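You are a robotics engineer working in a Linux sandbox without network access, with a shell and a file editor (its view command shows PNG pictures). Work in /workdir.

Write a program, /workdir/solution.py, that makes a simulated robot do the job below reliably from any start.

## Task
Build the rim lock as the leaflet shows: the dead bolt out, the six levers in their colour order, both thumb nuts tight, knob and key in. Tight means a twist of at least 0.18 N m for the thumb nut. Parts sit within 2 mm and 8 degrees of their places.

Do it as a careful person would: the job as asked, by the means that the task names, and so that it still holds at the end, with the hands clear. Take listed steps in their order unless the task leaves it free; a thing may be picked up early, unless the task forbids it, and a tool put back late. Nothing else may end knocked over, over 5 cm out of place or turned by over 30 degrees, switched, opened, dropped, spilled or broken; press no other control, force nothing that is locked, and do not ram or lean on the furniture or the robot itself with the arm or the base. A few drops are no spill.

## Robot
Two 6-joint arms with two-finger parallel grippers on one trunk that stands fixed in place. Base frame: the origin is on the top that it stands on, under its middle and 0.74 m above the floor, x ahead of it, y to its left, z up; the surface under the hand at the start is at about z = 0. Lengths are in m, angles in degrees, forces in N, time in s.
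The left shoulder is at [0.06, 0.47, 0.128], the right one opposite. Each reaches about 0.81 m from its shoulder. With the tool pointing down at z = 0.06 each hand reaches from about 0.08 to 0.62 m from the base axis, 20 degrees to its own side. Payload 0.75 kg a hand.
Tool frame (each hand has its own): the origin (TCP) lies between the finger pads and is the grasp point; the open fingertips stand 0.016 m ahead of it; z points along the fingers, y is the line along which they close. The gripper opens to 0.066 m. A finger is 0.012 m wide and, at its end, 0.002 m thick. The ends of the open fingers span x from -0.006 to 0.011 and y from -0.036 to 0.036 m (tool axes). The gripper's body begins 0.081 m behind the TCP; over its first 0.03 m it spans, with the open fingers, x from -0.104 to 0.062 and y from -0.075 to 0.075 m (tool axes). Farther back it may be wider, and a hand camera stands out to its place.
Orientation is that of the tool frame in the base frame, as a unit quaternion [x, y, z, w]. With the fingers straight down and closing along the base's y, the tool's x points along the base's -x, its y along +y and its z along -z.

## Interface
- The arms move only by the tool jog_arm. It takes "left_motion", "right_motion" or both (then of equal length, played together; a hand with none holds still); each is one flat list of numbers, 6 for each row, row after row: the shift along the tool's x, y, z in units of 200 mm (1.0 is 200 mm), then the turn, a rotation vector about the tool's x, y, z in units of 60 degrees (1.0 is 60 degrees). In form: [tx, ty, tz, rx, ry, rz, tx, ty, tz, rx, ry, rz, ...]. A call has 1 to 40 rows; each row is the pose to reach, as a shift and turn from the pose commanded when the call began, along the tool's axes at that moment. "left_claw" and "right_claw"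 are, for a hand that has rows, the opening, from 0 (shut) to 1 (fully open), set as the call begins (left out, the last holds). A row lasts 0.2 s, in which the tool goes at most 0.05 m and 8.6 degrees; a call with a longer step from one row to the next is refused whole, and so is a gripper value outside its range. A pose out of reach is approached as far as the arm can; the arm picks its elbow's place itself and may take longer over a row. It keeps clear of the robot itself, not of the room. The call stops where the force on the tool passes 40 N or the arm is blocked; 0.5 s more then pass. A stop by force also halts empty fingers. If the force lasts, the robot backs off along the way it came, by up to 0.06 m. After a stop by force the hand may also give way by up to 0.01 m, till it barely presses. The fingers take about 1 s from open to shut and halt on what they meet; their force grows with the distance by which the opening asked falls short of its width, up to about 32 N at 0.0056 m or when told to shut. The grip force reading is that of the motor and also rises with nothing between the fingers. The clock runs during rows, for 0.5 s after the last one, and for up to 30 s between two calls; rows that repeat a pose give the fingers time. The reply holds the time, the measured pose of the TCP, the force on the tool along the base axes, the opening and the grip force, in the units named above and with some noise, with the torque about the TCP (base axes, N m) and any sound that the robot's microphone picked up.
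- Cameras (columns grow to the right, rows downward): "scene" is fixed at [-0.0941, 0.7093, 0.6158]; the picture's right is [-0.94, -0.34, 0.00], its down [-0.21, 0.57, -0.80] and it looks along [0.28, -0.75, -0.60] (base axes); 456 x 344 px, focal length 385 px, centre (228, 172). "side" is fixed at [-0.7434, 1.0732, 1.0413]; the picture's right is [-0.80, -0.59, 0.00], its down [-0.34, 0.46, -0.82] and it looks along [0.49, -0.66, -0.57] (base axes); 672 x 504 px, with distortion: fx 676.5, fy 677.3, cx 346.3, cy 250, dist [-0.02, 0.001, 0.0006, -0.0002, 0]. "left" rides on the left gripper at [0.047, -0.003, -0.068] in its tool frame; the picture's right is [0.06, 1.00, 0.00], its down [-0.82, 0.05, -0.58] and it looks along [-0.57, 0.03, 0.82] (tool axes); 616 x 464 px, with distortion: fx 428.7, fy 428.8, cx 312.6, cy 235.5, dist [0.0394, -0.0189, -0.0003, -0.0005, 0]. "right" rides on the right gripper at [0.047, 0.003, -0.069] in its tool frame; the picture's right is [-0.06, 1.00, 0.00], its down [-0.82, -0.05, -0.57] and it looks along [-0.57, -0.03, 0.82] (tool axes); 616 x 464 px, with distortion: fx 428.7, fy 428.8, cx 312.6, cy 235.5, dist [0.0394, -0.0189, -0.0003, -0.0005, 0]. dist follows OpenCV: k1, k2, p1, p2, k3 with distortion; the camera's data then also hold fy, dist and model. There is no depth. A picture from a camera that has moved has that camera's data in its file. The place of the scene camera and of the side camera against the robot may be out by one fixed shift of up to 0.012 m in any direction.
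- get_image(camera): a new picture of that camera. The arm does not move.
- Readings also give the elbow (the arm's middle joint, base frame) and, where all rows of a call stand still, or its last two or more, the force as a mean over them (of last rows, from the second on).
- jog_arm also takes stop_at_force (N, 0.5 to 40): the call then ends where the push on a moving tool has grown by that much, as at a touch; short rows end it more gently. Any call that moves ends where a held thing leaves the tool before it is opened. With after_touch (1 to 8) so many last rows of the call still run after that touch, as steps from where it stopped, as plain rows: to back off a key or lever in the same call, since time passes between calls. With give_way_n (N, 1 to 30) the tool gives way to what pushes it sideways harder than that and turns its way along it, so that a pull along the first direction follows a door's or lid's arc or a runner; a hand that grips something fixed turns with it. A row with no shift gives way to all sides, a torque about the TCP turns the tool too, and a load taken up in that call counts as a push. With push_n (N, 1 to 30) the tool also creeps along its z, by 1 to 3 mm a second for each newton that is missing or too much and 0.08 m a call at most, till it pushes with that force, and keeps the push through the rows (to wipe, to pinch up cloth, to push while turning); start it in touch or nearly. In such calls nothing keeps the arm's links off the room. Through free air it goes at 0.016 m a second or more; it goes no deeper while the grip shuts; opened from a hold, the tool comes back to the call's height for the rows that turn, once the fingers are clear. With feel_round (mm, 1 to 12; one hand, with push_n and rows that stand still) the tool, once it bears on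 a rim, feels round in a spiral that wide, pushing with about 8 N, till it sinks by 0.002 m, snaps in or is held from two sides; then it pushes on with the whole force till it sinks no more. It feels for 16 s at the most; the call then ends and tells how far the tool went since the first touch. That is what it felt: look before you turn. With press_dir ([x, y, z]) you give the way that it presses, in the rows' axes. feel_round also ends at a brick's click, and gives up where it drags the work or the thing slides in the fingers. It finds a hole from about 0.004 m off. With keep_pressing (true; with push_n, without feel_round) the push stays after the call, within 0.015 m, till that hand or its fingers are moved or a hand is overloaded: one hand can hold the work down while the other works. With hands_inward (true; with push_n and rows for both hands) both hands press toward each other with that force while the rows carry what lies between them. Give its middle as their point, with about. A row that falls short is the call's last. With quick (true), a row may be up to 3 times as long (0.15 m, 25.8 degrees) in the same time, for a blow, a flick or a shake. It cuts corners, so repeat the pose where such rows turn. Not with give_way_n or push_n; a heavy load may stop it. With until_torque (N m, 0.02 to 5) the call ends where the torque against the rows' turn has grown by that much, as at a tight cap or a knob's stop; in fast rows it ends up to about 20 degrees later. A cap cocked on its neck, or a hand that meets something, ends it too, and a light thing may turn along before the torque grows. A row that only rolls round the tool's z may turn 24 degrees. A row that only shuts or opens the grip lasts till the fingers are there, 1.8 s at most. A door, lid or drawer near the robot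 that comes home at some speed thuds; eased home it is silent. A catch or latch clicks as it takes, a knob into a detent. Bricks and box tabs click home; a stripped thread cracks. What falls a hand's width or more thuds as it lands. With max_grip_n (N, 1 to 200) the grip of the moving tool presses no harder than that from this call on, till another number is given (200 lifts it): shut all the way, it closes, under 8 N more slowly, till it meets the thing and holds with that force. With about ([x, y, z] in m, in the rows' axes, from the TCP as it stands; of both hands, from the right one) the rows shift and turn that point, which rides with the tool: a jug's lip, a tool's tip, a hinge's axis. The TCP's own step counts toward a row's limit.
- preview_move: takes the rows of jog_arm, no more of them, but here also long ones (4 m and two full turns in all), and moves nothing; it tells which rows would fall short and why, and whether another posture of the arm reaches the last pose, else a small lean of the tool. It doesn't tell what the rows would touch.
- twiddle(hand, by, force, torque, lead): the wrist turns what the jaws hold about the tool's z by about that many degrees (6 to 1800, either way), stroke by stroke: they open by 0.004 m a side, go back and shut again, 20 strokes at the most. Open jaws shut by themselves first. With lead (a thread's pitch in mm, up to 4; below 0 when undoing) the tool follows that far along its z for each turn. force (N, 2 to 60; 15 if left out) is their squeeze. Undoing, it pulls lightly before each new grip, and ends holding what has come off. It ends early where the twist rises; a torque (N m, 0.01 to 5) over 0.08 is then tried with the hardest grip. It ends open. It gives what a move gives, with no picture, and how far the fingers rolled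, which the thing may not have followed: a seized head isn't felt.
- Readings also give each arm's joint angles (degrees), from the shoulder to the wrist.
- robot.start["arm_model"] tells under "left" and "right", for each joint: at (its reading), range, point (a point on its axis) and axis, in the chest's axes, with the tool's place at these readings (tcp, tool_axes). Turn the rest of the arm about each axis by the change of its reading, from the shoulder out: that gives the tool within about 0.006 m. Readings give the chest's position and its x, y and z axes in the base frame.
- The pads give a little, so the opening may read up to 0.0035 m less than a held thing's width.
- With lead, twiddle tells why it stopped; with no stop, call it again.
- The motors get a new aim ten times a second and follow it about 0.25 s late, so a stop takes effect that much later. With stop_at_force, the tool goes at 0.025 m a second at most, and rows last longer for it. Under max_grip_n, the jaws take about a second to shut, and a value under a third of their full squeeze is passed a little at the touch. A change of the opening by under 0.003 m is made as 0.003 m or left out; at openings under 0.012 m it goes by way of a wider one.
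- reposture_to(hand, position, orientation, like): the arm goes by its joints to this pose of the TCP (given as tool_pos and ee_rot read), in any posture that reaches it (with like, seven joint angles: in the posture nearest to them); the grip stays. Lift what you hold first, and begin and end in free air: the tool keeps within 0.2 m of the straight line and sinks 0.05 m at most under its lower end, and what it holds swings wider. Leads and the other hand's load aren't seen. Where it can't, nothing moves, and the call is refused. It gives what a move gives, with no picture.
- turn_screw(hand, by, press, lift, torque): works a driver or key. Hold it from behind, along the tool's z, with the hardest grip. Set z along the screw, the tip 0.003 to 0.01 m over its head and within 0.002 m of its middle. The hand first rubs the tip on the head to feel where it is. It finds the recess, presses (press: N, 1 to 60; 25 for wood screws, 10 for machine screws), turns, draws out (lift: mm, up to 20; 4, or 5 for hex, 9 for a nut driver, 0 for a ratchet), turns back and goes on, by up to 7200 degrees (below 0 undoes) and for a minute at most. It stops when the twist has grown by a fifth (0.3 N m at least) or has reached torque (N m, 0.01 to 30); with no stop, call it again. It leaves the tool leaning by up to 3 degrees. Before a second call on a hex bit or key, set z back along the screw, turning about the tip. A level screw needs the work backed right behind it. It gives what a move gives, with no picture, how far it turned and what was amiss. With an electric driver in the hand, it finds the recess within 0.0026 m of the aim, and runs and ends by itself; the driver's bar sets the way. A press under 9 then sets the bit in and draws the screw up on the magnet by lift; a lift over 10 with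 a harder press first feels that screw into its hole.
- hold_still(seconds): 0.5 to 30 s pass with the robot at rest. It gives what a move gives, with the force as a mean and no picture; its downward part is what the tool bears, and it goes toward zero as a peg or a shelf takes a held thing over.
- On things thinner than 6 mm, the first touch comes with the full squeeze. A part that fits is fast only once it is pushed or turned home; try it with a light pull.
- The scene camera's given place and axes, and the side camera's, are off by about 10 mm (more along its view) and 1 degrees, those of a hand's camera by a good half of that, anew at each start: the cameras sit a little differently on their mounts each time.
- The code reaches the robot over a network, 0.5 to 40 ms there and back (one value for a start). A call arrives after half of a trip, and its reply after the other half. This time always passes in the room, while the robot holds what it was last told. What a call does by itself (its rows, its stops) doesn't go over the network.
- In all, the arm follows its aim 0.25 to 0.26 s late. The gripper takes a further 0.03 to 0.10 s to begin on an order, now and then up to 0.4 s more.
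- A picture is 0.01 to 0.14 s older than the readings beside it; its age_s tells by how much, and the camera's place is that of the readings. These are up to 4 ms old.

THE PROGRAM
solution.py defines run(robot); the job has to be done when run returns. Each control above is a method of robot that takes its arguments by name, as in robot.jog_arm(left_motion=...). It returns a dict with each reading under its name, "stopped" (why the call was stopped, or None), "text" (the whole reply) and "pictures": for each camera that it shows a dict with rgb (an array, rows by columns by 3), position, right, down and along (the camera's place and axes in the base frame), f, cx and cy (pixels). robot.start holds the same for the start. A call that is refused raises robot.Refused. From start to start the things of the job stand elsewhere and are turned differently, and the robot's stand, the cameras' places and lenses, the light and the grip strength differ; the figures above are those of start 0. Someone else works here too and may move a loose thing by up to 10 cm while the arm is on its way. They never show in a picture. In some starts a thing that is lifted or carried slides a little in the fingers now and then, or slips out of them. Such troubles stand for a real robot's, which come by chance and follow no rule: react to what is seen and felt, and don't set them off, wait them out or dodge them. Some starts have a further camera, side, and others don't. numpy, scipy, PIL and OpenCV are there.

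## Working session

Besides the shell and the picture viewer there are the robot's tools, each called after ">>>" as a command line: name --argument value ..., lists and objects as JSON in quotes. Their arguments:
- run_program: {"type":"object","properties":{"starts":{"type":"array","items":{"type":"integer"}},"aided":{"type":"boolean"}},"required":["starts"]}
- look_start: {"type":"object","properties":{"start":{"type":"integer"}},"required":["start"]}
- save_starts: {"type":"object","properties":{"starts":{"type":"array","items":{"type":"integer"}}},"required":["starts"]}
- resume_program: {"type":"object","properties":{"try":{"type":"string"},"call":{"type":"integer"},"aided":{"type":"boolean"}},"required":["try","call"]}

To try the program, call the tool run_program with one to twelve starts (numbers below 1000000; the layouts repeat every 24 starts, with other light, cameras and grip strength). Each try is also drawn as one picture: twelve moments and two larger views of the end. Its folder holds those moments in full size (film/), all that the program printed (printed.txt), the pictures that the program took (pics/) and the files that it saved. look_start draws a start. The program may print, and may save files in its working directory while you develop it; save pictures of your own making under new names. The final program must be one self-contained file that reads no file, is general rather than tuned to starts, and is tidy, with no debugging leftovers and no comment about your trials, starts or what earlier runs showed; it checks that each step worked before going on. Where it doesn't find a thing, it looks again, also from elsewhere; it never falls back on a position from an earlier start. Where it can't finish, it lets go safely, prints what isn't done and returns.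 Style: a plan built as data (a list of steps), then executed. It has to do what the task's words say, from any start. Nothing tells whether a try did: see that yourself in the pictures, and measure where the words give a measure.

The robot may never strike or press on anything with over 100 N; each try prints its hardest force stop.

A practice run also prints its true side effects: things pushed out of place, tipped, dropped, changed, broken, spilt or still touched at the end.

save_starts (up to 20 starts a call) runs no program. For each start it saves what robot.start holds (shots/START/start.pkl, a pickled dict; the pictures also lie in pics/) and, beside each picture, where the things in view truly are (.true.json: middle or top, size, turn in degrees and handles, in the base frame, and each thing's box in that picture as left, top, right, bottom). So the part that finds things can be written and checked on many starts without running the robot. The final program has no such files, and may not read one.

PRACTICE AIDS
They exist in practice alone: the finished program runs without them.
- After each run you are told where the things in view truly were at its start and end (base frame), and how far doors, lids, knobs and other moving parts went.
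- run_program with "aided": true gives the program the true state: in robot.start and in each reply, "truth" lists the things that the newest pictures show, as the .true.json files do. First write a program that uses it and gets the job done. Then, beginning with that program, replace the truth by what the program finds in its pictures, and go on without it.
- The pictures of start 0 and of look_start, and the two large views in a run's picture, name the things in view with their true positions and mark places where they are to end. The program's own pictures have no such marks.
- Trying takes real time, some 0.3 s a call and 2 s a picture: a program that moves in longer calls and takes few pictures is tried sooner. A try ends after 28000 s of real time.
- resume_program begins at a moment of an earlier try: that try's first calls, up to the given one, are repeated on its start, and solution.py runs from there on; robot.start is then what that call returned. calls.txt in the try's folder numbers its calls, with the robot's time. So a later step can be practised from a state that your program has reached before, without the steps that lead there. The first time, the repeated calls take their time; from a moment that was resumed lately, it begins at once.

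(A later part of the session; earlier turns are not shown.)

```bash
cd /workdir && sed -n '/==== step 11/,$p' runs/021_start0/log.txt | grep -v ' lower \|before grip\|after grip' | cut -c1-150
```

```text
==== step 11 follower call 65 cpu 31 real 109
[69 p28] inspect follower 1 False False
[72 p29] inspect follower 2 0.71 [ 132.97 -354.73    2.83    0.19   -0.19  155.12]
[72 p29] move ('right', np.float64(2.0), 30.5, 22.5, 0, 20, 20)
[76 p30] follower 0.94 139 [ 0.14 -0.13  0.71 -0.03 -0.02  0.63]
[87 p31] in hand 0.69 0.69 0.69 118 [ 0.06 -0.05  0.43  0.09 -0.21 -0.03]
[87 p31] case 0.67 535 [-0.12 -0.09  0.13 -0.01 -0.13 -0.01]
[89 p31] over [  0.01   0.08 -20.78   0.37  -0.     0.  ] 0 22
[103 p32] in hand 0.67 0.67 0.67 118 [ 0.01 -0.02 -0.04 -0.01  0.07 -0.12]
[103 p32] case 0.68 496 [-0.08 -0.14 -0.27 -0.06 -0.06  0.02]
[105 p32] over [ -0.31   0.23 -21.36   0.15   0.26   0.04] 0 22
[123 p33] case 0.67 771 [-0.56  0.66  0.21  0.09 -0.1   0.31]
[123 p33] follower 0.89 139 [ 0.14 -0.2   0.14  0.06  0.26 -0.92]
[123 p33] seated [ 0.16 -0.2   0.15  0.06  0.26 -0.92] 1.0
  truth knob follower [0.211, -0.014, 0.021] -91.0 0
==== step 12 cover call 123 cpu 34 real 198
[123 p33] move ('left', np.float64(0.2), 42, 34, 0, 0, 0)
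[128 p34] cover 0.78 407 [ 0.01 -0.25 -0.43  0.46  0.08  0.03]
[137 p35] in hand 0.63 0.63 0.63 307 [ 0.18  0.04  1.69 -0.9  -2.57 -0.17]
[137 p35] case 0.0 0 [0. 0. 0. 0. 0. 0.]
[140 p37] case 0.62 148 [0.01 0.18 0.37 0.11 0.1  0.18]
[143 p37] over [ -0.49  -0.22 -15.05  -1.44   1.93  -0.11] 0 34
[153 p38] case 0.98 22 [-0.45  0.14 -0.15 -0.01  0.02  0.07]
[153 p38] cover 0.7 408 [-1.52 -0.12 -0.5   0.46 -0.04  0.11]
[153 p38] seated [-1.58 -0.18 -0.29  0.46 -0.04  0.11] 0.5
  truth rim lock cover [0.183, -0.008, 0.041] -90.0 0
==== step 13 thumb nut call 153 cpu 35 real 235
[157 p39] inspect thumb nut 1 False False
[160 p40] inspect thumb nut 2 0.76 [ 199.14 -423.32    0.67    1.51   -0.72    6.32]
[160 p40] move None
[160 p40] aside ('right', np.float64(1.7), 38.9, 30.9, 0, 10, 10)
[163 p41] thumb nut 0.86 153 [ 0.12 -0.19 -0.2  -0.08 -0.37 -0.15]
[170 p42] in hand 0.79 0.76 0.79 125 [-0.63 -0.12  0.45  0.3  -1.15 -0.22]
[170 p42] set down [309.99  14.92   0.11  -0.3    1.15 135.2 ] 0.93 0 10.0
[181 p43] inspect thumb nut 1 False False
[184 p44] inspect thumb nut 2 0.83 [309.88  14.05   0.81  -0.26  -0.04  -6.21]
[184 p44] move ('left', np.float64(0.1), 38.9, 30.9, 0, 0, 0)
[188 p45] thumb nut 0.7 174 [-0.74  0.06  1.25  0.04 -0.15 -0.75]
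[203 p46] in hand 0.68 0.69 0.68 127 [-0.78  0.25  0.45 -0.22  1.41 -0.19]
[203 p46] case 0.82 118 [-2.11 -0.38  0.72  0.47  0.15 -0.87]
[205 p46] over [  0.22   0.29 -13.89   0.29  -1.87  -0.47] 0 31
[216 p47] thumb nut 0.59 170 [-0.11  0.36 -0.89  0.97  0.16  0.05]
[219 p47] centred [ 0.92  0.01 -0.51  0.09 -1.33  0.3 ] [ 48.38 -32.47   6.47]
[223 p47] stroke 0 True 0.08 0.12 24.5 164.49 [-0.5  1.5 -3.3]
[227 p48] thumb nut 0.6 170 [ 0.36 -0.01 -0.08  0.2   0.24  0.05]
[229 p48] centred [-0.31 -0.4   0.49  0.12 -1.65 -0.03] [ 48.3  -32.12   5.7 ]
[233 p48] stroke 1 True 0.09 0.06 24.3 164.99 [-0.7  2.5 -4.2]
[237 p49] thumb nut 0.61 170 [ 0.24  0.32 -0.46  0.27  0.08  0.08]
[240 p49] centred [ 0.47 -0.41  0.06  0.07 -1.43 -0.12] [ 47.93 -31.97   4.54]
[244 p49] stroke 2 True 0.09 0.13 24.3 164.49 [ 0.8 -0.1 -0.6]
[248 p50] thumb nut 0.64 174 [-0.6   0.23 -0.22  0.07  0.1  -0.  ]
[249 p50] centred [ 0.68  0.16 -0.92 -0.16 -1.44 -0.09] [ 47.87 -32.61   3.62]
[253 p50] stroke 3 True 0.15 0.1 24.3 164.4 [-1.3  0.9 -3.7]
[257 p51] thumb nut 0.62 174 [ 0.35 -0.36  0.04  0.11  0.06 -0.07]
[259 p51] centred [ 0.23 -0.38 -1.   -0.36 -1.62  0.03] [ 48.12 -32.18   2.96]
[264 p51] stroke 4 True 0.08 0.08 24.3 164.8 [-1.2  2.4 -4. ]
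[268 p52] thumb nut 0.63 170 [ 0.48  0.05  0.02  0.12 -0.   -0.02]
[269 p52] centred [ 0.99 -0.64 -0.49 -0.31 -1.42 -0.06] [ 47.94 -31.73   2.28]
[274 p52] stroke 5 True 0.09 0.09 24.3 164.8 [ 0.8  0.9 -0.1]
[278 p53] thumb nut 0.64 174 [-0.29  0.03 -0.15  0.1  -0.   -0.04]
[279 p53] centred [ 0.8   0.28 -0.36 -0.43 -1.53 -0.08] [ 47.99 -32.02   1.42]
   call 283 jog_arm stopped in row 19 (left hand): the torque grew by the amount asked; the commanded pose is now the measured one stopped in row 19 (
[284 p53] stroke 6 False 0.09 0.01 24.3 -34.19 [-0.3  0.2 -0.3]
[285 p53]   tighten -32.03 0.75 0.36 24.3
[286 p53]   tighten -31.31 1.04 0.35 24.3
[287 p53]   tighten -29.99 0.71 0.38 24.3
[288 p53]   tighten -29.31 1.03 0.4 24.3
[292 p54] case 0.58 248 [ 1.49 -0.41  0.03  0.3  -0.41  0.6 ]
[292 p54] thumb nut 0.74 174 [-0.36 -0.18  0.12 -2.79  2.01 -0.84]
[292 p54] seated [-0.19  0.05  0.11 -2.79  2.01 -0.84] 0.92
  truth thumb nut [0.239, -0.138, 0.007] 15.0 0
  truth thumb nut [0.15, -0.056, 0.042] -150.0 0
==== step 14 thumb nut call 292 cpu 42 real 595
[295 p55] inspect thumb nut 1 False False
[298 p56] inspect thumb nut 2 0.88 [ 240.12 -134.4     0.49    0.49   -1.25   -1.72]
[298 p56] move ('right', np.float64(0.1), 38.9, 30.9, 0, 0, 0)
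[302 p57] thumb nut 0.84 174 [-0.08 -0.31  1.12 -0.57  0.51  0.27]
   call 309 jog_arm stopped in row 6 (right hand): the held thing left the tool; the commanded pose is now the measured one stopped in row 6 (right ha
[310 p57] SNAG the arm was stopped: stopped in row 6 (right hand): the held thing left the tool; the commanded pose is now the measured one
[315 p58] inspect thumb nut 1 False False
[318 p59] inspect thumb nut 2 0.83 [ 239.94 -134.55    0.46    0.08   -0.78   -1.75]
[318 p59] move ('right', np.float64(0.1), 38.9, 30.9, 0, 0, 0)
[322 p60] thumb nut 0.81 174 [-0.04 -0.24  1.2  -0.64  0.67  1.77]
[330 p61] in hand 0.74 0.74 0.74 124 [ 0.06 -0.08  0.36  0.46  0.34 -0.09]
[330 p61] case 0.63 73 [-0.28 -0.35  1.36  0.04 -0.04  0.11]
[331 p61] over [  0.4   -0.02 -14.37  -0.34   0.57  -0.13] 0 31
[339 p62] thumb nut 0.7 174 [-0.29 -0.06 -0.05 -1.3   1.2  -0.04]
[339 p62] centred [ 1.06  0.79  0.35 -0.35  0.13  0.03] [-46.6  -33.38   6.03]
[343 p62] stroke 0 True 0.06 0.08 24.8 164.51 [ 0.1 -0.6 -0.3]
[347 p63] thumb nut 0.7 174 [-0.06  0.01  0.21 -0.27  0.27  0.02]
[348 p63] centred [-0.44  0.03 -0.61 -0.4  -0.4   0.02] [-46.57 -33.33   5.54]
[352 p63] stroke 1 True 0.06 0.09 24.8 164.62 [-0.2  3.8  0.2]
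[356 p64] thumb nut 0.69 174 [-0.1   0.14 -0.1  -0.14  0.09  0.01]
[357 p64] centred [ 0.2   0.12 -0.11 -0.26 -0.33  0.06] [-46.41 -33.26   4.74]
[361 p64] stroke 2 True 0.08 0.08 24.8 164.52 [-0.5 -0.9  0.4]
[365 p65] thumb nut 0.69 174 [ 0.    0.07  0.11 -0.11  0.08  0.05]
[366 p65] centred [ 0.2  -0.29 -0.8  -0.23 -0.55  0.  ] [-46.34 -33.28   4.14]
[370 p65] stroke 3 True 0.08 0.07 24.8 164.61 [-0.6  2.9  0.2]
[374 p66] thumb nut 0.69 174 [ 0.03 -0.22 -0.1  -0.06  0.09  0.06]
[376 p66] centred [-0.88 -0.51 -0.72 -0.03 -1.1   0.31] [-46.56 -33.25   3.35]
[381 p66] stroke 4 True 0.07 0.1 24.8 164.48 [ 1.   4.4 -0.2]
[385 p67] thumb nut 0.68 174 [-0.88  0.07 -0.13 -0.05  0.05 -0.07]
[386 p67] centred [ 0.24  0.54  0.94  0.13 -0.9   0.07] [-46.27 -32.42   2.53]
[391 p67] stroke 5 True 0.05 0.09 24.8 164.7 [-0.6 -2.5  0.5]
[395 p68] thumb nut 0.66 174 [ 0.2  -0.45 -0.06 -0.09  0.03  0.01]
[396 p68] centred [ 1.01 -0.38  0.47  0.16 -0.83  0.23] [-46.76 -32.49   1.78]
   call 400 jog_arm stopped in row 19 (right hand): the torque grew by the amount asked; the commanded pose is now the measured one stopped in row 19 
[401 p68] stroke 6 False 0.06 -0.01 24.1 -40.69 [0.6 0.  2.1]
[402 p68]   tighten -38.47 0.86 0.33 24.1
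[403 p68]   tighten -37.5 0.89 0.3 24.1
[404 p68]   tighten -36.68 1.07 0.39 24.1
[408 p69] case 0.76 62 [ 1.67  1.02 -1.77 -0.09 -0.06 -0.28]
[408 p69] thumb nut 0.75 178 [ 0.63 -0.02  1.25  1.65 -1.24  0.18]
[408 p69] seated [ 0.52 -0.15  1.25  1.65 -1.24  0.18] 0.98
  truth thumb nut [0.15, 0.038, 0.042] 40.0 0
  truth thumb nut [0.15, -0.057, 0.042] -150.0 0
==== step 15 key call 408 cpu 48 real 866
[408 p69] move ('right', np.float64(0.4), 18.1, 10.1, 0, 0, 0)
[411 p70] key 0.65 185 [ 0.45 -0.37  1.13  0.04 -0.01  0.15]
[419 p71] in hand 0.65 0.68 0.65 128 [ 0.18 -0.14 -0.28  0.24  0.04  0.93]
[419 p71] case 0.57 164 [ 0.68  0.38  0.53 -0.16  0.21 -0.35]
[419 p71] cover 0.75 113 [ 1.49  0.06 -0.04 -0.06 -0.03 -0.08]
[421 p71] over [  0.67   0.01 -20.47  -0.34   1.29   0.32] 0 11
[432 p72] case 0.65 337 [-0.13  0.26 -0.42  0.15 -0.29 -0.21]
[432 p72] key 0.6 132 [ 0.52 -0.34  0.23  0.64  0.02  1.03]
[432 p72] seated [ 0.55 -0.68  0.22  0.64  0.02  1.03] 1.0
  truth key bush [0.262, -0.268, 0.017] 88.0 0
  truth pipe key [0.153, -0.008, 0.049] -90.0 0
==== step 16 knob call 432 cpu 49 real 917
[434 p73] inspect knob 1 False False
[437 p74] inspect knob 2 0.67 [262.72 -63.95   0.35   0.16   0.35  15.07]
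[437 p74] move ('right', np.float64(0.1), 53.8, 45.8, 0, 0, 0)
[441 p75] knob 0.77 331 [-0.28 -1.17  1.26 -0.22  0.09  0.73]
[450 p76] in hand 0.74 0.74 0.74 273 [ 0.98  0.1   0.42 -0.39  0.14  0.3 ]
[450 p76] case 0.68 235 [ 0.14 -0.   -0.76  0.11  0.16  0.03]
[450 p76] follower 0.0 0 [ 0.  0.  0.  0.  0. -0.]
[452 p76] over [ -0.44  -0.67 -37.3    0.44   1.01   0.  ] 0 45
[465 p77] in hand 0.72 0.71 0.72 275 [ 0.05 -0.03 -0.   -0.02  1.9   0.88]
[465 p77] case 0.66 225 [-0.38 -0.18  0.    0.06  0.17  0.05]
[465 p77] follower 0.0 0 [0. 0. 0. 0. 0. 0.]
[466 p77] over [ -0.47  -0.08 -38.19   0.71   1.5    0.06] 0 45
[481 p78] in hand 0.69 0.7 0.69 283 [ 0.07 -0.01 -0.05 -0.16  1.79  0.87]
[481 p78] case 0.68 239 [ 0.53  0.18 -0.16  0.11 -0.   -0.04]
[481 p78] follower 0.0 0 [0. 0. 0. 0. 0. 0.]
[483 p78] over [ -0.68   0.59 -40.1    0.75   0.9    0.09] 0 45
[501 p79] in hand 0.69 0.73 0.69 292 [ 0.07 -0.03 -0.04 -0.15  1.93  1.34]
[501 p79] case 0.68 239 [ 0.01 -0.04  0.11  0.07 -0.02  0.02]
[501 p79] follower 0.0 0 [ 0.  0.  0.  0.  0. -0.]
[505 p79] over [  0.04  -0.6  -39.38   0.97   1.3    0.13] 0 45
[517 p80] case 0.72 114 [-0.33  0.28 -0.49 -0.29  0.01  0.1 ]
[517 p80] knob 0.77 298 [ 0.48  0.25  1.96  0.1  -0.43 -0.03]
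[517 p80] seated [ 0.08  0.15  1.96  0.1  -0.43 -0.03] 1.0
  truth knob follower [0.212, -0.015, 0.021] -103.0 0
  truth door knob [0.212, -0.018, 0.048] -103.0 0
==== step 17 call 517
cpu 53.018678707 real 1092.8814463615417
```

```bash
cd /workdir && ls && wc -l src/* dev/* && cat mk.sh && cat dev/x_run.py dev/rec.py
```

```text
dev
mk.sh
pics
runs
shots
solution.py
src
start0
tmp
   102 src/00_head.py
   133 src/10_shape.py
   131 src/20_picture.py
    63 src/25_chart.py
    55 src/30_kin.py
   186 src/40_models.py
   193 src/50_arm.py
   105 src/52_view.py
    39 src/55_calib.py
   136 src/60_rig.py
    77 src/65_kinds.py
   273 src/70_bench.py
    99 src/75_planner.py
   148 src/80_fitter.py
   193 src/85_builder.py
    25 src/90_plan.py
    31 dev/base0.py
    17 dev/cal0.py
    99 dev/data.py
     2 dev/ed.py
    44 dev/explore.py
    44 dev/kin.py
    90 dev/lib.py
    11 dev/pv.py
    13 dev/rec.py
    78 dev/rig0.py
    31 dev/x_calib.py
    38 dev/x_ctl.py
    37 dev/x_ctl2.py
    36 dev/x_ctl3.py
    27 dev/x_fric.py
    34 dev/x_nut.py
    36 dev/x_parts.py
    21 dev/x_prev.py
    53 dev/x_run.py
    34 dev/x_survey.py
  2734 total
#!/bin/bash
# mk.sh LAST [run step]
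cd /workdir
cat src/*.py dev/rec.py dev/x_run.py > solution.py
echo "LAST=$1" >> solution.py
if [ -n "$2" ]; then echo "RESUME=('$2',$3)" >> solution.py; grep "==== step $3 " runs/$2/log.txt; else echo "RESUME=None" >> solution.py; fi
python3 -c "import ast;ast.parse(open('solution.py').read())"
import os,traceback
TN={'latch':'latch bolt'};SKIP=();CALLS=[0];PLAIN=set();TEXTS=open("texts.txt","w",buffering=1)
class Counted:
    def __init__(s,r): s._r=r;s.start=r.start;s.Refused=r.Refused;s.last=r.start
    def __getattr__(s,n):
        f=getattr(s._r,n)
        def g(**k):
            CALLS[0]+=1;r=f(**k);s.last=r
            t=' | '.join(l for l in r.get('text','').split('\n') if l.strip() and not l.startswith(('left_','right_','chest','time_s','left joints allow','right joints allow')))
            TEXTS.write(f'{CALLS[0]} {n} {r.get("text")}\n')
            if n!='get_image' and (t not in PLAIN or r.get('stopped')): log('   call',CALLS[0],n,r.get('stopped'),t[:400]);PLAIN.add(t)
            return r
        return g
def note(*w): log(f'[{CALLS[0]} p{len(SHOTS)-1}]',*[round(float(x),2) if isinstance(x,(float,np.floating)) else x for x in w])
def state(rig,bench):
    idx={t:i for i,t in enumerate(rig.things)}
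    return dict(calls=CALLS[0],cruise=rig.cruise,things=[(t.place,getattr(t,'cov',None),getattr(t,'sure',None),getattr(t,'fitted',None)) for t in rig.things],
      arms=[{k:(idx.get(v) if k=='held' else v.copy() if isinstance(v,np.ndarray) else v) for k,v in a.__dict__.items() if k!='rig'} for a in rig.arms],
      grey=[bench.grey.get(a) for a in rig.arms],sightings=[(rig.arms.index(a),q,idx[t],h,i) for a,q,t,h,i in bench.sightings])
def restore(rig,bench,S):
    bench.case.shape=case_shape();CALLS[0]=S['calls'];rig.cruise=S['cruise']
    for t,(p,c,home,f) in zip(rig.things,S['things']):
        t.place=p
        if f is not None: t.cov,t.sure,t.fitted=c,home,f
    for a,d,g in zip(rig.arms,S['arms'],S['grey']):
        a.__dict__.update(d);a.held=None if d['held'] is None else rig.things[d['held']];bench.grey[a]=g
    bench.sightings=[(rig.arms[a],q,rig.things[t],h,i) for a,q,t,h,i in S['sightings']]
def _picture(self,arm):
    r=self.robot.get_image(camera=arm.side);shot=r['pictures'][arm.side];v=View(shot,arm);v.number=len(SHOTS)
    SHOTS.append(dict(shot,side=arm.side,q=arm.q.copy(),width=arm.width,truth=r.get('truth'),Y=arm.camera,cam=v.camera,call=CALLS[0],held=arm.held and (arm.held.name,arm.in_hand),places=[(t.name,t.place) for t in self.things]))
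    return v
Rig.picture=_picture
def run(robot):
    robot=Counted(robot);rig=Rig(robot);bench=Bench(rig,[s.name for s in PLAN]);b=Builder(rig,bench);first=0
    try:
        if RESUME:
            first=RESUME[1];restore(rig,bench,pickle.load(open(f'/workdir/runs/{RESUME[0]}/state{first}.pkl','rb')))
        else:
            bench.survey()
            for t in rig.things[1:]: log(t.name,None if t.place is None else to_step(t.place))
        for k,step in list(enumerate(PLAN))[first:LAST]:
            if k in SKIP: continue
            pickle.dump(state(rig,bench),open(f'state{k}.pkl','wb'))
            log(f'==== step {k} {step.name} call {CALLS[0]} cpu {time.process_time():.0f} real {time.time()-T0:.0f}')
            b.carry_out(step)
            for t in robot.last.get('truth') or []:
                if TN.get(step.name,step.name.replace(' lever','-marked lever')) in t['name']: log('  truth',t['name'],t['centre'],t['yaw'],t['tilt'])
        k=min(LAST,len(PLAN));pickle.dump(state(rig,bench),open(f'state{k}.pkl','wb'));log('==== step',k,'call',CALLS[0])
        for arm in rig.arms: rig.park(arm)
    except Exception:
        log(traceback.format_exc())
    finally:
        dump(rig);log('cpu',time.process_time(),'real',time.time()-T0)
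# ---- dev recorder
import pickle,time
LOGF=open('log.txt','w',buffering=1)
np.set_printoptions(precision=2,suppress=True,linewidth=220)
def log(*a): print(*a,file=LOGF)
SHOTS=[];T0=time.time()
def _picture(self,arm):
    r=self.robot.get_image(camera=arm.side);shot=r['pictures'][arm.side];v=View(shot,arm);v.number=len(SHOTS)
    SHOTS.append(dict(shot,side=arm.side,q=arm.q.copy(),width=arm.width,truth=r.get('truth'),other=self.other(arm).q.copy(),Y=arm.camera,fix=arm.fix,offsets=arm.offsets.copy()))
    return v
Rig.picture=_picture
def dump(rig,**more):
    pickle.dump(dict(pics=SHOTS,arms={a.side:dict(offsets=a.offsets,camera=a.camera,camera_cov=a.camera_cov) for a in rig.arms},**more),open('pics.pkl','wb'))
```

```bash
cd /workdir && cat src/00_head* src/85_builder* src/90_plan*
```

```text
"""Builds the rim lock as its leaflet shows.  Lengths are in mm and angles in degrees."""
import collections
import functools
import itertools

import cv2
import numpy as np
from scipy.optimize import least_squares
from scipy.spatial import ConvexHull
from scipy.spatial.transform import Rotation


# ---------------------------------------------------------------- poses

def turn(axis, angle):
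    c, s = np.cos(np.radians(angle)), np.sin(np.radians(angle))
    i, j = (axis + 1) % 3, (axis + 2) % 3
    m = np.eye(4)
    m[i, i], m[i, j], m[j, i], m[j, j] = c, -s, s, c
    return m


def rx(angle):
    return turn(0, angle)


def ry(angle):
    return turn(1, angle)


def rz(angle):
    return turn(2, angle)


def at(x, y, z):
    m = np.eye(4)
    m[:3, 3] = x, y, z
    return m


def pose(rotation, position):
    m = at(*position)
    m[:3, :3] = rotation[:3, :3]
    return m


def inv(m):
    return pose(m[:3, :3].T, -m[:3, :3].T @ m[:3, 3])


def apply(m, points):
    return np.asarray(points, float) @ m[:3, :3].T + m[:3, 3]


def from_step(step):
    """Pose from a shift and a rotation vector."""
    return pose(cv2.Rodrigues(np.radians(np.asarray(step[3:], float)))[0], step[:3])


def to_step(m):
    return np.r_[m[:3, 3], Rotation.from_matrix(m[:3, :3]).as_rotvec(degrees=True)]


def line(start, end, spacing=15):
    """Poses on the straight way from one pose to another, without the first."""
    step = to_step(inv(start) @ end)
    count = int(np.ceil(max(np.linalg.norm(step[:3]) / spacing, np.linalg.norm(step[3:]) / 10, 1e-6)))
    return [start @ from_step(step * (k + 1) / count) for k in range(count)]


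def raised(place, height):
    return at(0, 0, height) @ place


def carry(m):
    """Matrix that takes a small step in a thing's axes to the axes in which it has the pose m."""
    a = np.zeros((6, 6))
    a[:3, :3] = a[3:, 3:] = m[:3, :3]
    a[:3, 3:] = np.radians(np.cross(m[:3, 3], m[:3, :3].T).T)
    return a


def spread(*sigmas):
    return np.diag(np.square(np.array(sigmas, float)))


def unit(v):
    return v / np.maximum(np.linalg.norm(v, axis=-1, keepdims=True), 1e-12)


def heading(m):
    return np.degrees(np.arctan2(m[1, 0], m[0, 0]))


def lean(m):
    return np.degrees(np.arccos(np.clip(m[2, 2], -1, 1)))


def wrap(angle, period=360):
    return (angle + period / 2) % period - period / 2




# ---------------------------------------------------------------- building the lock

THREAD_START = 5.0  # how high a nut stands when it meets the thread
RUNNING_TWIST, TIGHT_TWIST = 0.15, 0.30  # N m beyond the wrist's friction


class Builder(Handler):
    """Carries out the steps of the plan."""

    def base(self, step):
        return self.bench.case if step.on == "case" else self.bench.named(step.on)[0]

    def seats(self, step, part):
        return [(0, self.base(step).place @ step.seat @ twin) for twin in part.kind.twins]

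    def fetch(self, step, part):
        """Takes a part with a grip that can also fit it; if there is none, first puts it down better."""
        for _ in range(4):
            if not part.sure:
                self.bench.find(part)
            planner, grips = Planner(self.rig, self.bench, part), part.kind.grips
            direct = [grip for grip in grips if lean(grip.place) > 179] if step.screwed else grips
            move = planner.plan(direct, lambda arm, grip: self.seats(step, part), step.drop)
            note("move", move and (move.arm.side, round(move.cost, 1), move.take.opening, move.leave.opening, move.leave.drop, round(180 - lean(move.take.place @ move.grip.place)), round(180 - lean(move.leave.place @ move.grip.place))))
            if move and move.cost < 9:
                self.take(part, move)
                return move.arm
            move = planner.plan(grips, planner.resting_places, 5)
            note("aside", move and (move.arm.side, round(move.cost, 1), move.take.opening, move.leave.opening, move.leave.drop, round(180 - lean(move.take.place @ move.grip.place)), round(180 - lean(move.leave.place @ move.grip.place))))
            if move is None:
                part.sure = False
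                break
            self.take(part, move)
            self.set_down(move.arm)
        raise Snag(f"there is no way to take the {part.name}")

    def plan_leave(self, step, arm):
        """How the part, as it sits in the hand, can be left on its seat; else it is put down to be taken anew."""
        part, grip = arm.held, self.held_grip(arm)
        leave = Planner(self.rig, self.bench, part).leave(arm, grip, self.seats(step, part), step.drop + 2.5)
        if leave is None or step.screwed and lean(grip.place) < 174:
            self.set_down(arm)
            raise Snag(f"the {part.name} sat badly in the fingers")
        return leave

    def peek(self, arm):
        """Looks at the case past a part that hides it, from a little aside."""
        home, (shape, things), room = arm.hand, self.landmark(), self.rig.room(arm)
        blockers, options = [(arm.held.shape, inv(arm.camera) @ arm.in_hand, 1.5)], []
        view = self.rig.picture(arm)
        for spin in spins(45):
            hand = at(*apply(spin, (30, 0, 12))) @ home
            if posture_cost(arm, hand) is not None and room.gap(hand_bulk(round(arm.width)), hand) > 8:
                place = inv(hand @ arm.camera) @ self.bench.case.place
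                options.append((len(view.visible(shape, place, blockers + view.blockers([]))[0]), hand))
        if options:
            arm.glide(max(options, key=lambda option: option[0])[1])
            self.set_by_case(self.rig.picture(arm))
            arm.glide(home)

    def insert(self, step, arm):
        """Brings the part in the hand down onto its seat; returns how to leave it there."""
        part, base = arm.held, self.base(step)
        leave = self.plan_leave(step, arm)
        self.rig.travel(arm, raised(leave.place, step.entry + 10) @ inv(arm.in_hand))
        for _ in range(6):
            self.check_hold(arm)
            view = self.rig.picture(arm)
            self.look_in_hand(view)
            if not self.set_by_case(view):
                self.peek(arm)
            elif base is not self.bench.case:
                self.look_at_part(view, base, spread(.4, .2, .05, .05, .05, .2))
            leave = self.plan_leave(step, arm)
            over = raised(leave.place, step.entry + 10) @ inv(arm.in_hand)
            if np.linalg.norm(to_step(inv(arm.hand) @ over)[3:]) > 5:
                self.rig.travel(arm, over)
                continue
            goal = at(*apply(base.place @ step.seat, step.lead)) @ rz(heading(self.bench.case.place))
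            tip = arm.in_hand @ inv(leave.place) @ goal
            arm.settle(raised(goal, step.entry + 3.5), tip, (0.9, 0.9, 2, 2, 2, 1.5 * step.play[2]), goes=5)
            note("over", arm.miss(goal, tip), leave.drop, leave.opening)
            end = THREAD_START if step.screwed else leave.drop
            if self.lower(arm, goal, tip, step.entry, end, step.play, step.enough):
                return leave
            arm.glide(raised(goal, step.entry + 10) @ inv(tip))
        self.set_down(arm)
        raise Snag(f"the {part.name} does not go in")

    def grip_nut(self, arm, nut):
        """Turns the open hand back, centres its axis on the nut and shuts it; returns how far it may turn."""
        room, load = self.rig.room(arm, nut), hand_bulk(round(arm.width))
        angles = [a for a in range(-165, 166, 15) if room.gap(load, arm.fix @ arm.chain(np.r_[arm.q[:5], a])[-1]) < 1]
        first = max([a + 15 for a in angles if a < arm.q[5]], default=-165)
        last = min([a - 15 for a in angles if a > arm.q[5]], default=165)
        arm.roll(first, 23)
        if not self.look_at_part(self.rig.picture(arm), nut, spread(.5, .5, .5, .1, .1, .1)):
            raise Snag("the nut does not show between the fingers")
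        axis = inv(from_step(arm.offsets[9:])) @ at(0, 0, FINGER_TIP)
        goal = pose(rz(heading(arm.hand)) @ rx(180), apply(nut.place, (0, 0, 4.5)))
        arm.settle(goal, axis, (1.1, 1.1, 1.3, 2, 2, 20), goes=4)
        note("centred", arm.miss(goal, axis), to_step(inv(self.bench.case.place) @ nut.place)[:3])
        arm.work_fingers(0)
        if arm.width < 22:
            raise Snag("the fingers did not close on the nut")
        return last

    def screw(self, arm, nut):
        """Runs a nut down its stud in strokes of the wrist and tightens it; the fingers end open."""
        arm.roll(min(arm.aim[5] + 90, 165), 12)
        friction, opening = [], 34
        self.let_go(arm, opening, arm.hand @ arm.in_hand)
        nut.cov = spread(.5, .5, .5, .5, .5, .5)
        for stroke in range(14):
            last = self.grip_nut(arm, nut)
            arm.roll(arm.aim[5] + 3, 1.5)
            friction.append(arm.twist)
            free = arm.roll(last, 14 if stroke < 4 else 7, until_torque=RUNNING_TWIST)
            note("stroke", stroke, free, friction[-1], arm.twist, arm.width, arm.q[5], arm.force)
            if not free and self.tighten(arm, last, min(np.median(friction), 0.12)):
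                arm.work_fingers(opening)
                return
            arm.work_fingers(opening)
            nut.place = raised(nut.place, -0.7)
        raise Snag("the nut does not come tight")

    def tighten(self, arm, last, friction):
        """Turns on a little at a time until the wrist bears the twist that is wanted; tells whether it does."""
        for _ in range(40):
            if arm.aim[5] > last + 5 or arm.width < 22:
                break
            arm.roll(arm.aim[5] + (1.0 if arm.twist - friction > 0.08 else 3.0), 3.1)
            note("  tighten", arm.q[5], arm.aim[5] - arm.q[5], arm.twist, arm.width)
            if arm.twist - friction > TIGHT_TWIST:
                return True
        return False

    def seated(self, step, part, view):
        """Whether a view shows the part on its seat."""
        self.set_by_case(view)
        seat = self.base(step).place @ step.seat
        part.place, part.cov = seat, spread(1, 1, 0.7, 2, 2, 2)
        if not self.look_at_part(view, part, 0):
            return False
        middle = part.shape.hull.mean(axis=0)
        miss = to_step(at(*-middle) @ inv(seat) @ part.place @ at(*middle))
        note("seated", miss, self.bench.likeness([view], part.kind, part.place))
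        part.place = at(*(part.place - seat)[:2, 3], 0) @ seat @ rz(miss[5] * (len(part.kind.twins) == 1))
        return np.linalg.norm(miss[:2]) < 2.2 and abs(miss[2]) < 2.2 and np.linalg.norm(miss[3:5]) < 5

    def fit(self, step, part):
        arm = self.fetch(step, part)
        leave = self.insert(step, arm)
        if step.screwed:
            self.screw(arm, part)
        else:
            self.let_go(arm, leave.opening, leave.place)
        self.back_off(arm)
        if not self.seated(step, part, self.rig.picture(arm)):
            point = apply(self.base(step).place @ step.seat, part.kind.patch).mean(axis=0)
            view = self.rig.look(point, 140 + part.kind.size / 2)
            if not (view and self.seated(step, part, view)):
                raise Snag(f"the {part.name} does not sit right")
        part.fitted = True

    def recover(self, arm):
        """Gets a hand clear after a snag, with nothing in it."""
        if arm.held and arm.width < arm.hold_width - min(3, arm.hold_width / 2):
            arm.held.place, arm.held = at(*(arm.hand @ arm.in_hand)[:2, 3], 0), None
        arm.take_aim()
        if not arm.held and arm.width > 1 and arm.gripping:
            arm.work_fingers(arm.width + 7)
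        if arm.hand[2, 3] < 100:
            arm.glide(raised(arm.hand, 35))
        if arm.held:
            self.set_down(arm)

    def carry_out(self, step):
        for _ in range(6):
            loose = [part for part in self.bench.parts if part.name == step.name and not part.fitted]
            part = min(loose, key=lambda part: part.place is None)
            try:
                for arm in self.rig.arms if self.snagged else ():
                    self.recover(arm)
                self.snagged = False
                return self.fit(step, part)
            except Snag as snag:
                print(f"{step.name}: {snag}")
                note("SNAG", snag)
                self.snagged, part.sure = True, False
        raise Lost(f"the {step.name} could not be fitted")
# ---------------------------------------------------------------- the plan

class Step:
    """A part goes down onto its seat, which is given in the axes of the thing that it sits on."""

    def __init__(self, name, on, seat, entry, lead=(0, 0, 0), play=(0.5, 0.5, 1.5), drop=3, enough=2.5, screwed=False):
        self.name, self.on, self.seat, self.entry = name, on, seat, entry
        self.lead, self.play, self.drop, self.enough, self.screwed = lead, play, drop, enough, screwed


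LEVER_ORDER = "red", "white", "blue", "black", "green", "purple"
PLAN = [
    Step("dead bolt", "case", at(15.87, -6, FLOOR), 22.45, lead=(44, 0, 0), play=(0.6, 0.4, 0.7)),
    *[Step(colour + " lever", "dead bolt", at(STUMP - 47.9, 0, 3 + 2.5 * k), 19.45 - 2.5 * k, lead=(47.9, 0, 0), play=(0.4, 0.8, 0.8))
      for k, colour in enumerate(LEVER_ORDER)],
    Step("key bush", "case", at(*KEY_PIN, FLOOR), 18.4, play=(0.5, 0.5, 5), drop=9),
    Step("packing washer", "case", at(*PIVOT, FLOOR + 18), 4.5, play=(0.8, 0.8, 5)),
    Step("latch", "case", at(30.4, 28, FLOOR), 22.45, lead=(30, 0, 0), play=(0.6, 0.4, 0.7), drop=10),
    Step("latch spring", "case", at(-31.3, 28, -10.4), 5.7, play=(0.6, 0.5, 2)),
    Step("follower", "case", at(*FOLLOWER_HOLE, FLOOR), 16.8, play=(0.4, 0.4, 2)),
    Step("cover", "case", at(0, 0, 0), 12, lead=(0, -33, 0), play=(0.5, 0.5, 0.4)),
    *[Step("thumb nut", "case", at(*stud, COVER_THICKNESS), 9.5, play=(0.5, 0.5, 5), enough=1.8, screwed=True) for stud in STUDS],
    Step("key", "cover", at(*KEY_PIN, -14), 16.5, play=(0.4, 0.4, 1)),
    Step("knob", "follower", at(0, 0, 2.65), 34.8, play=(0.4, 0.4, 2)),
]
```

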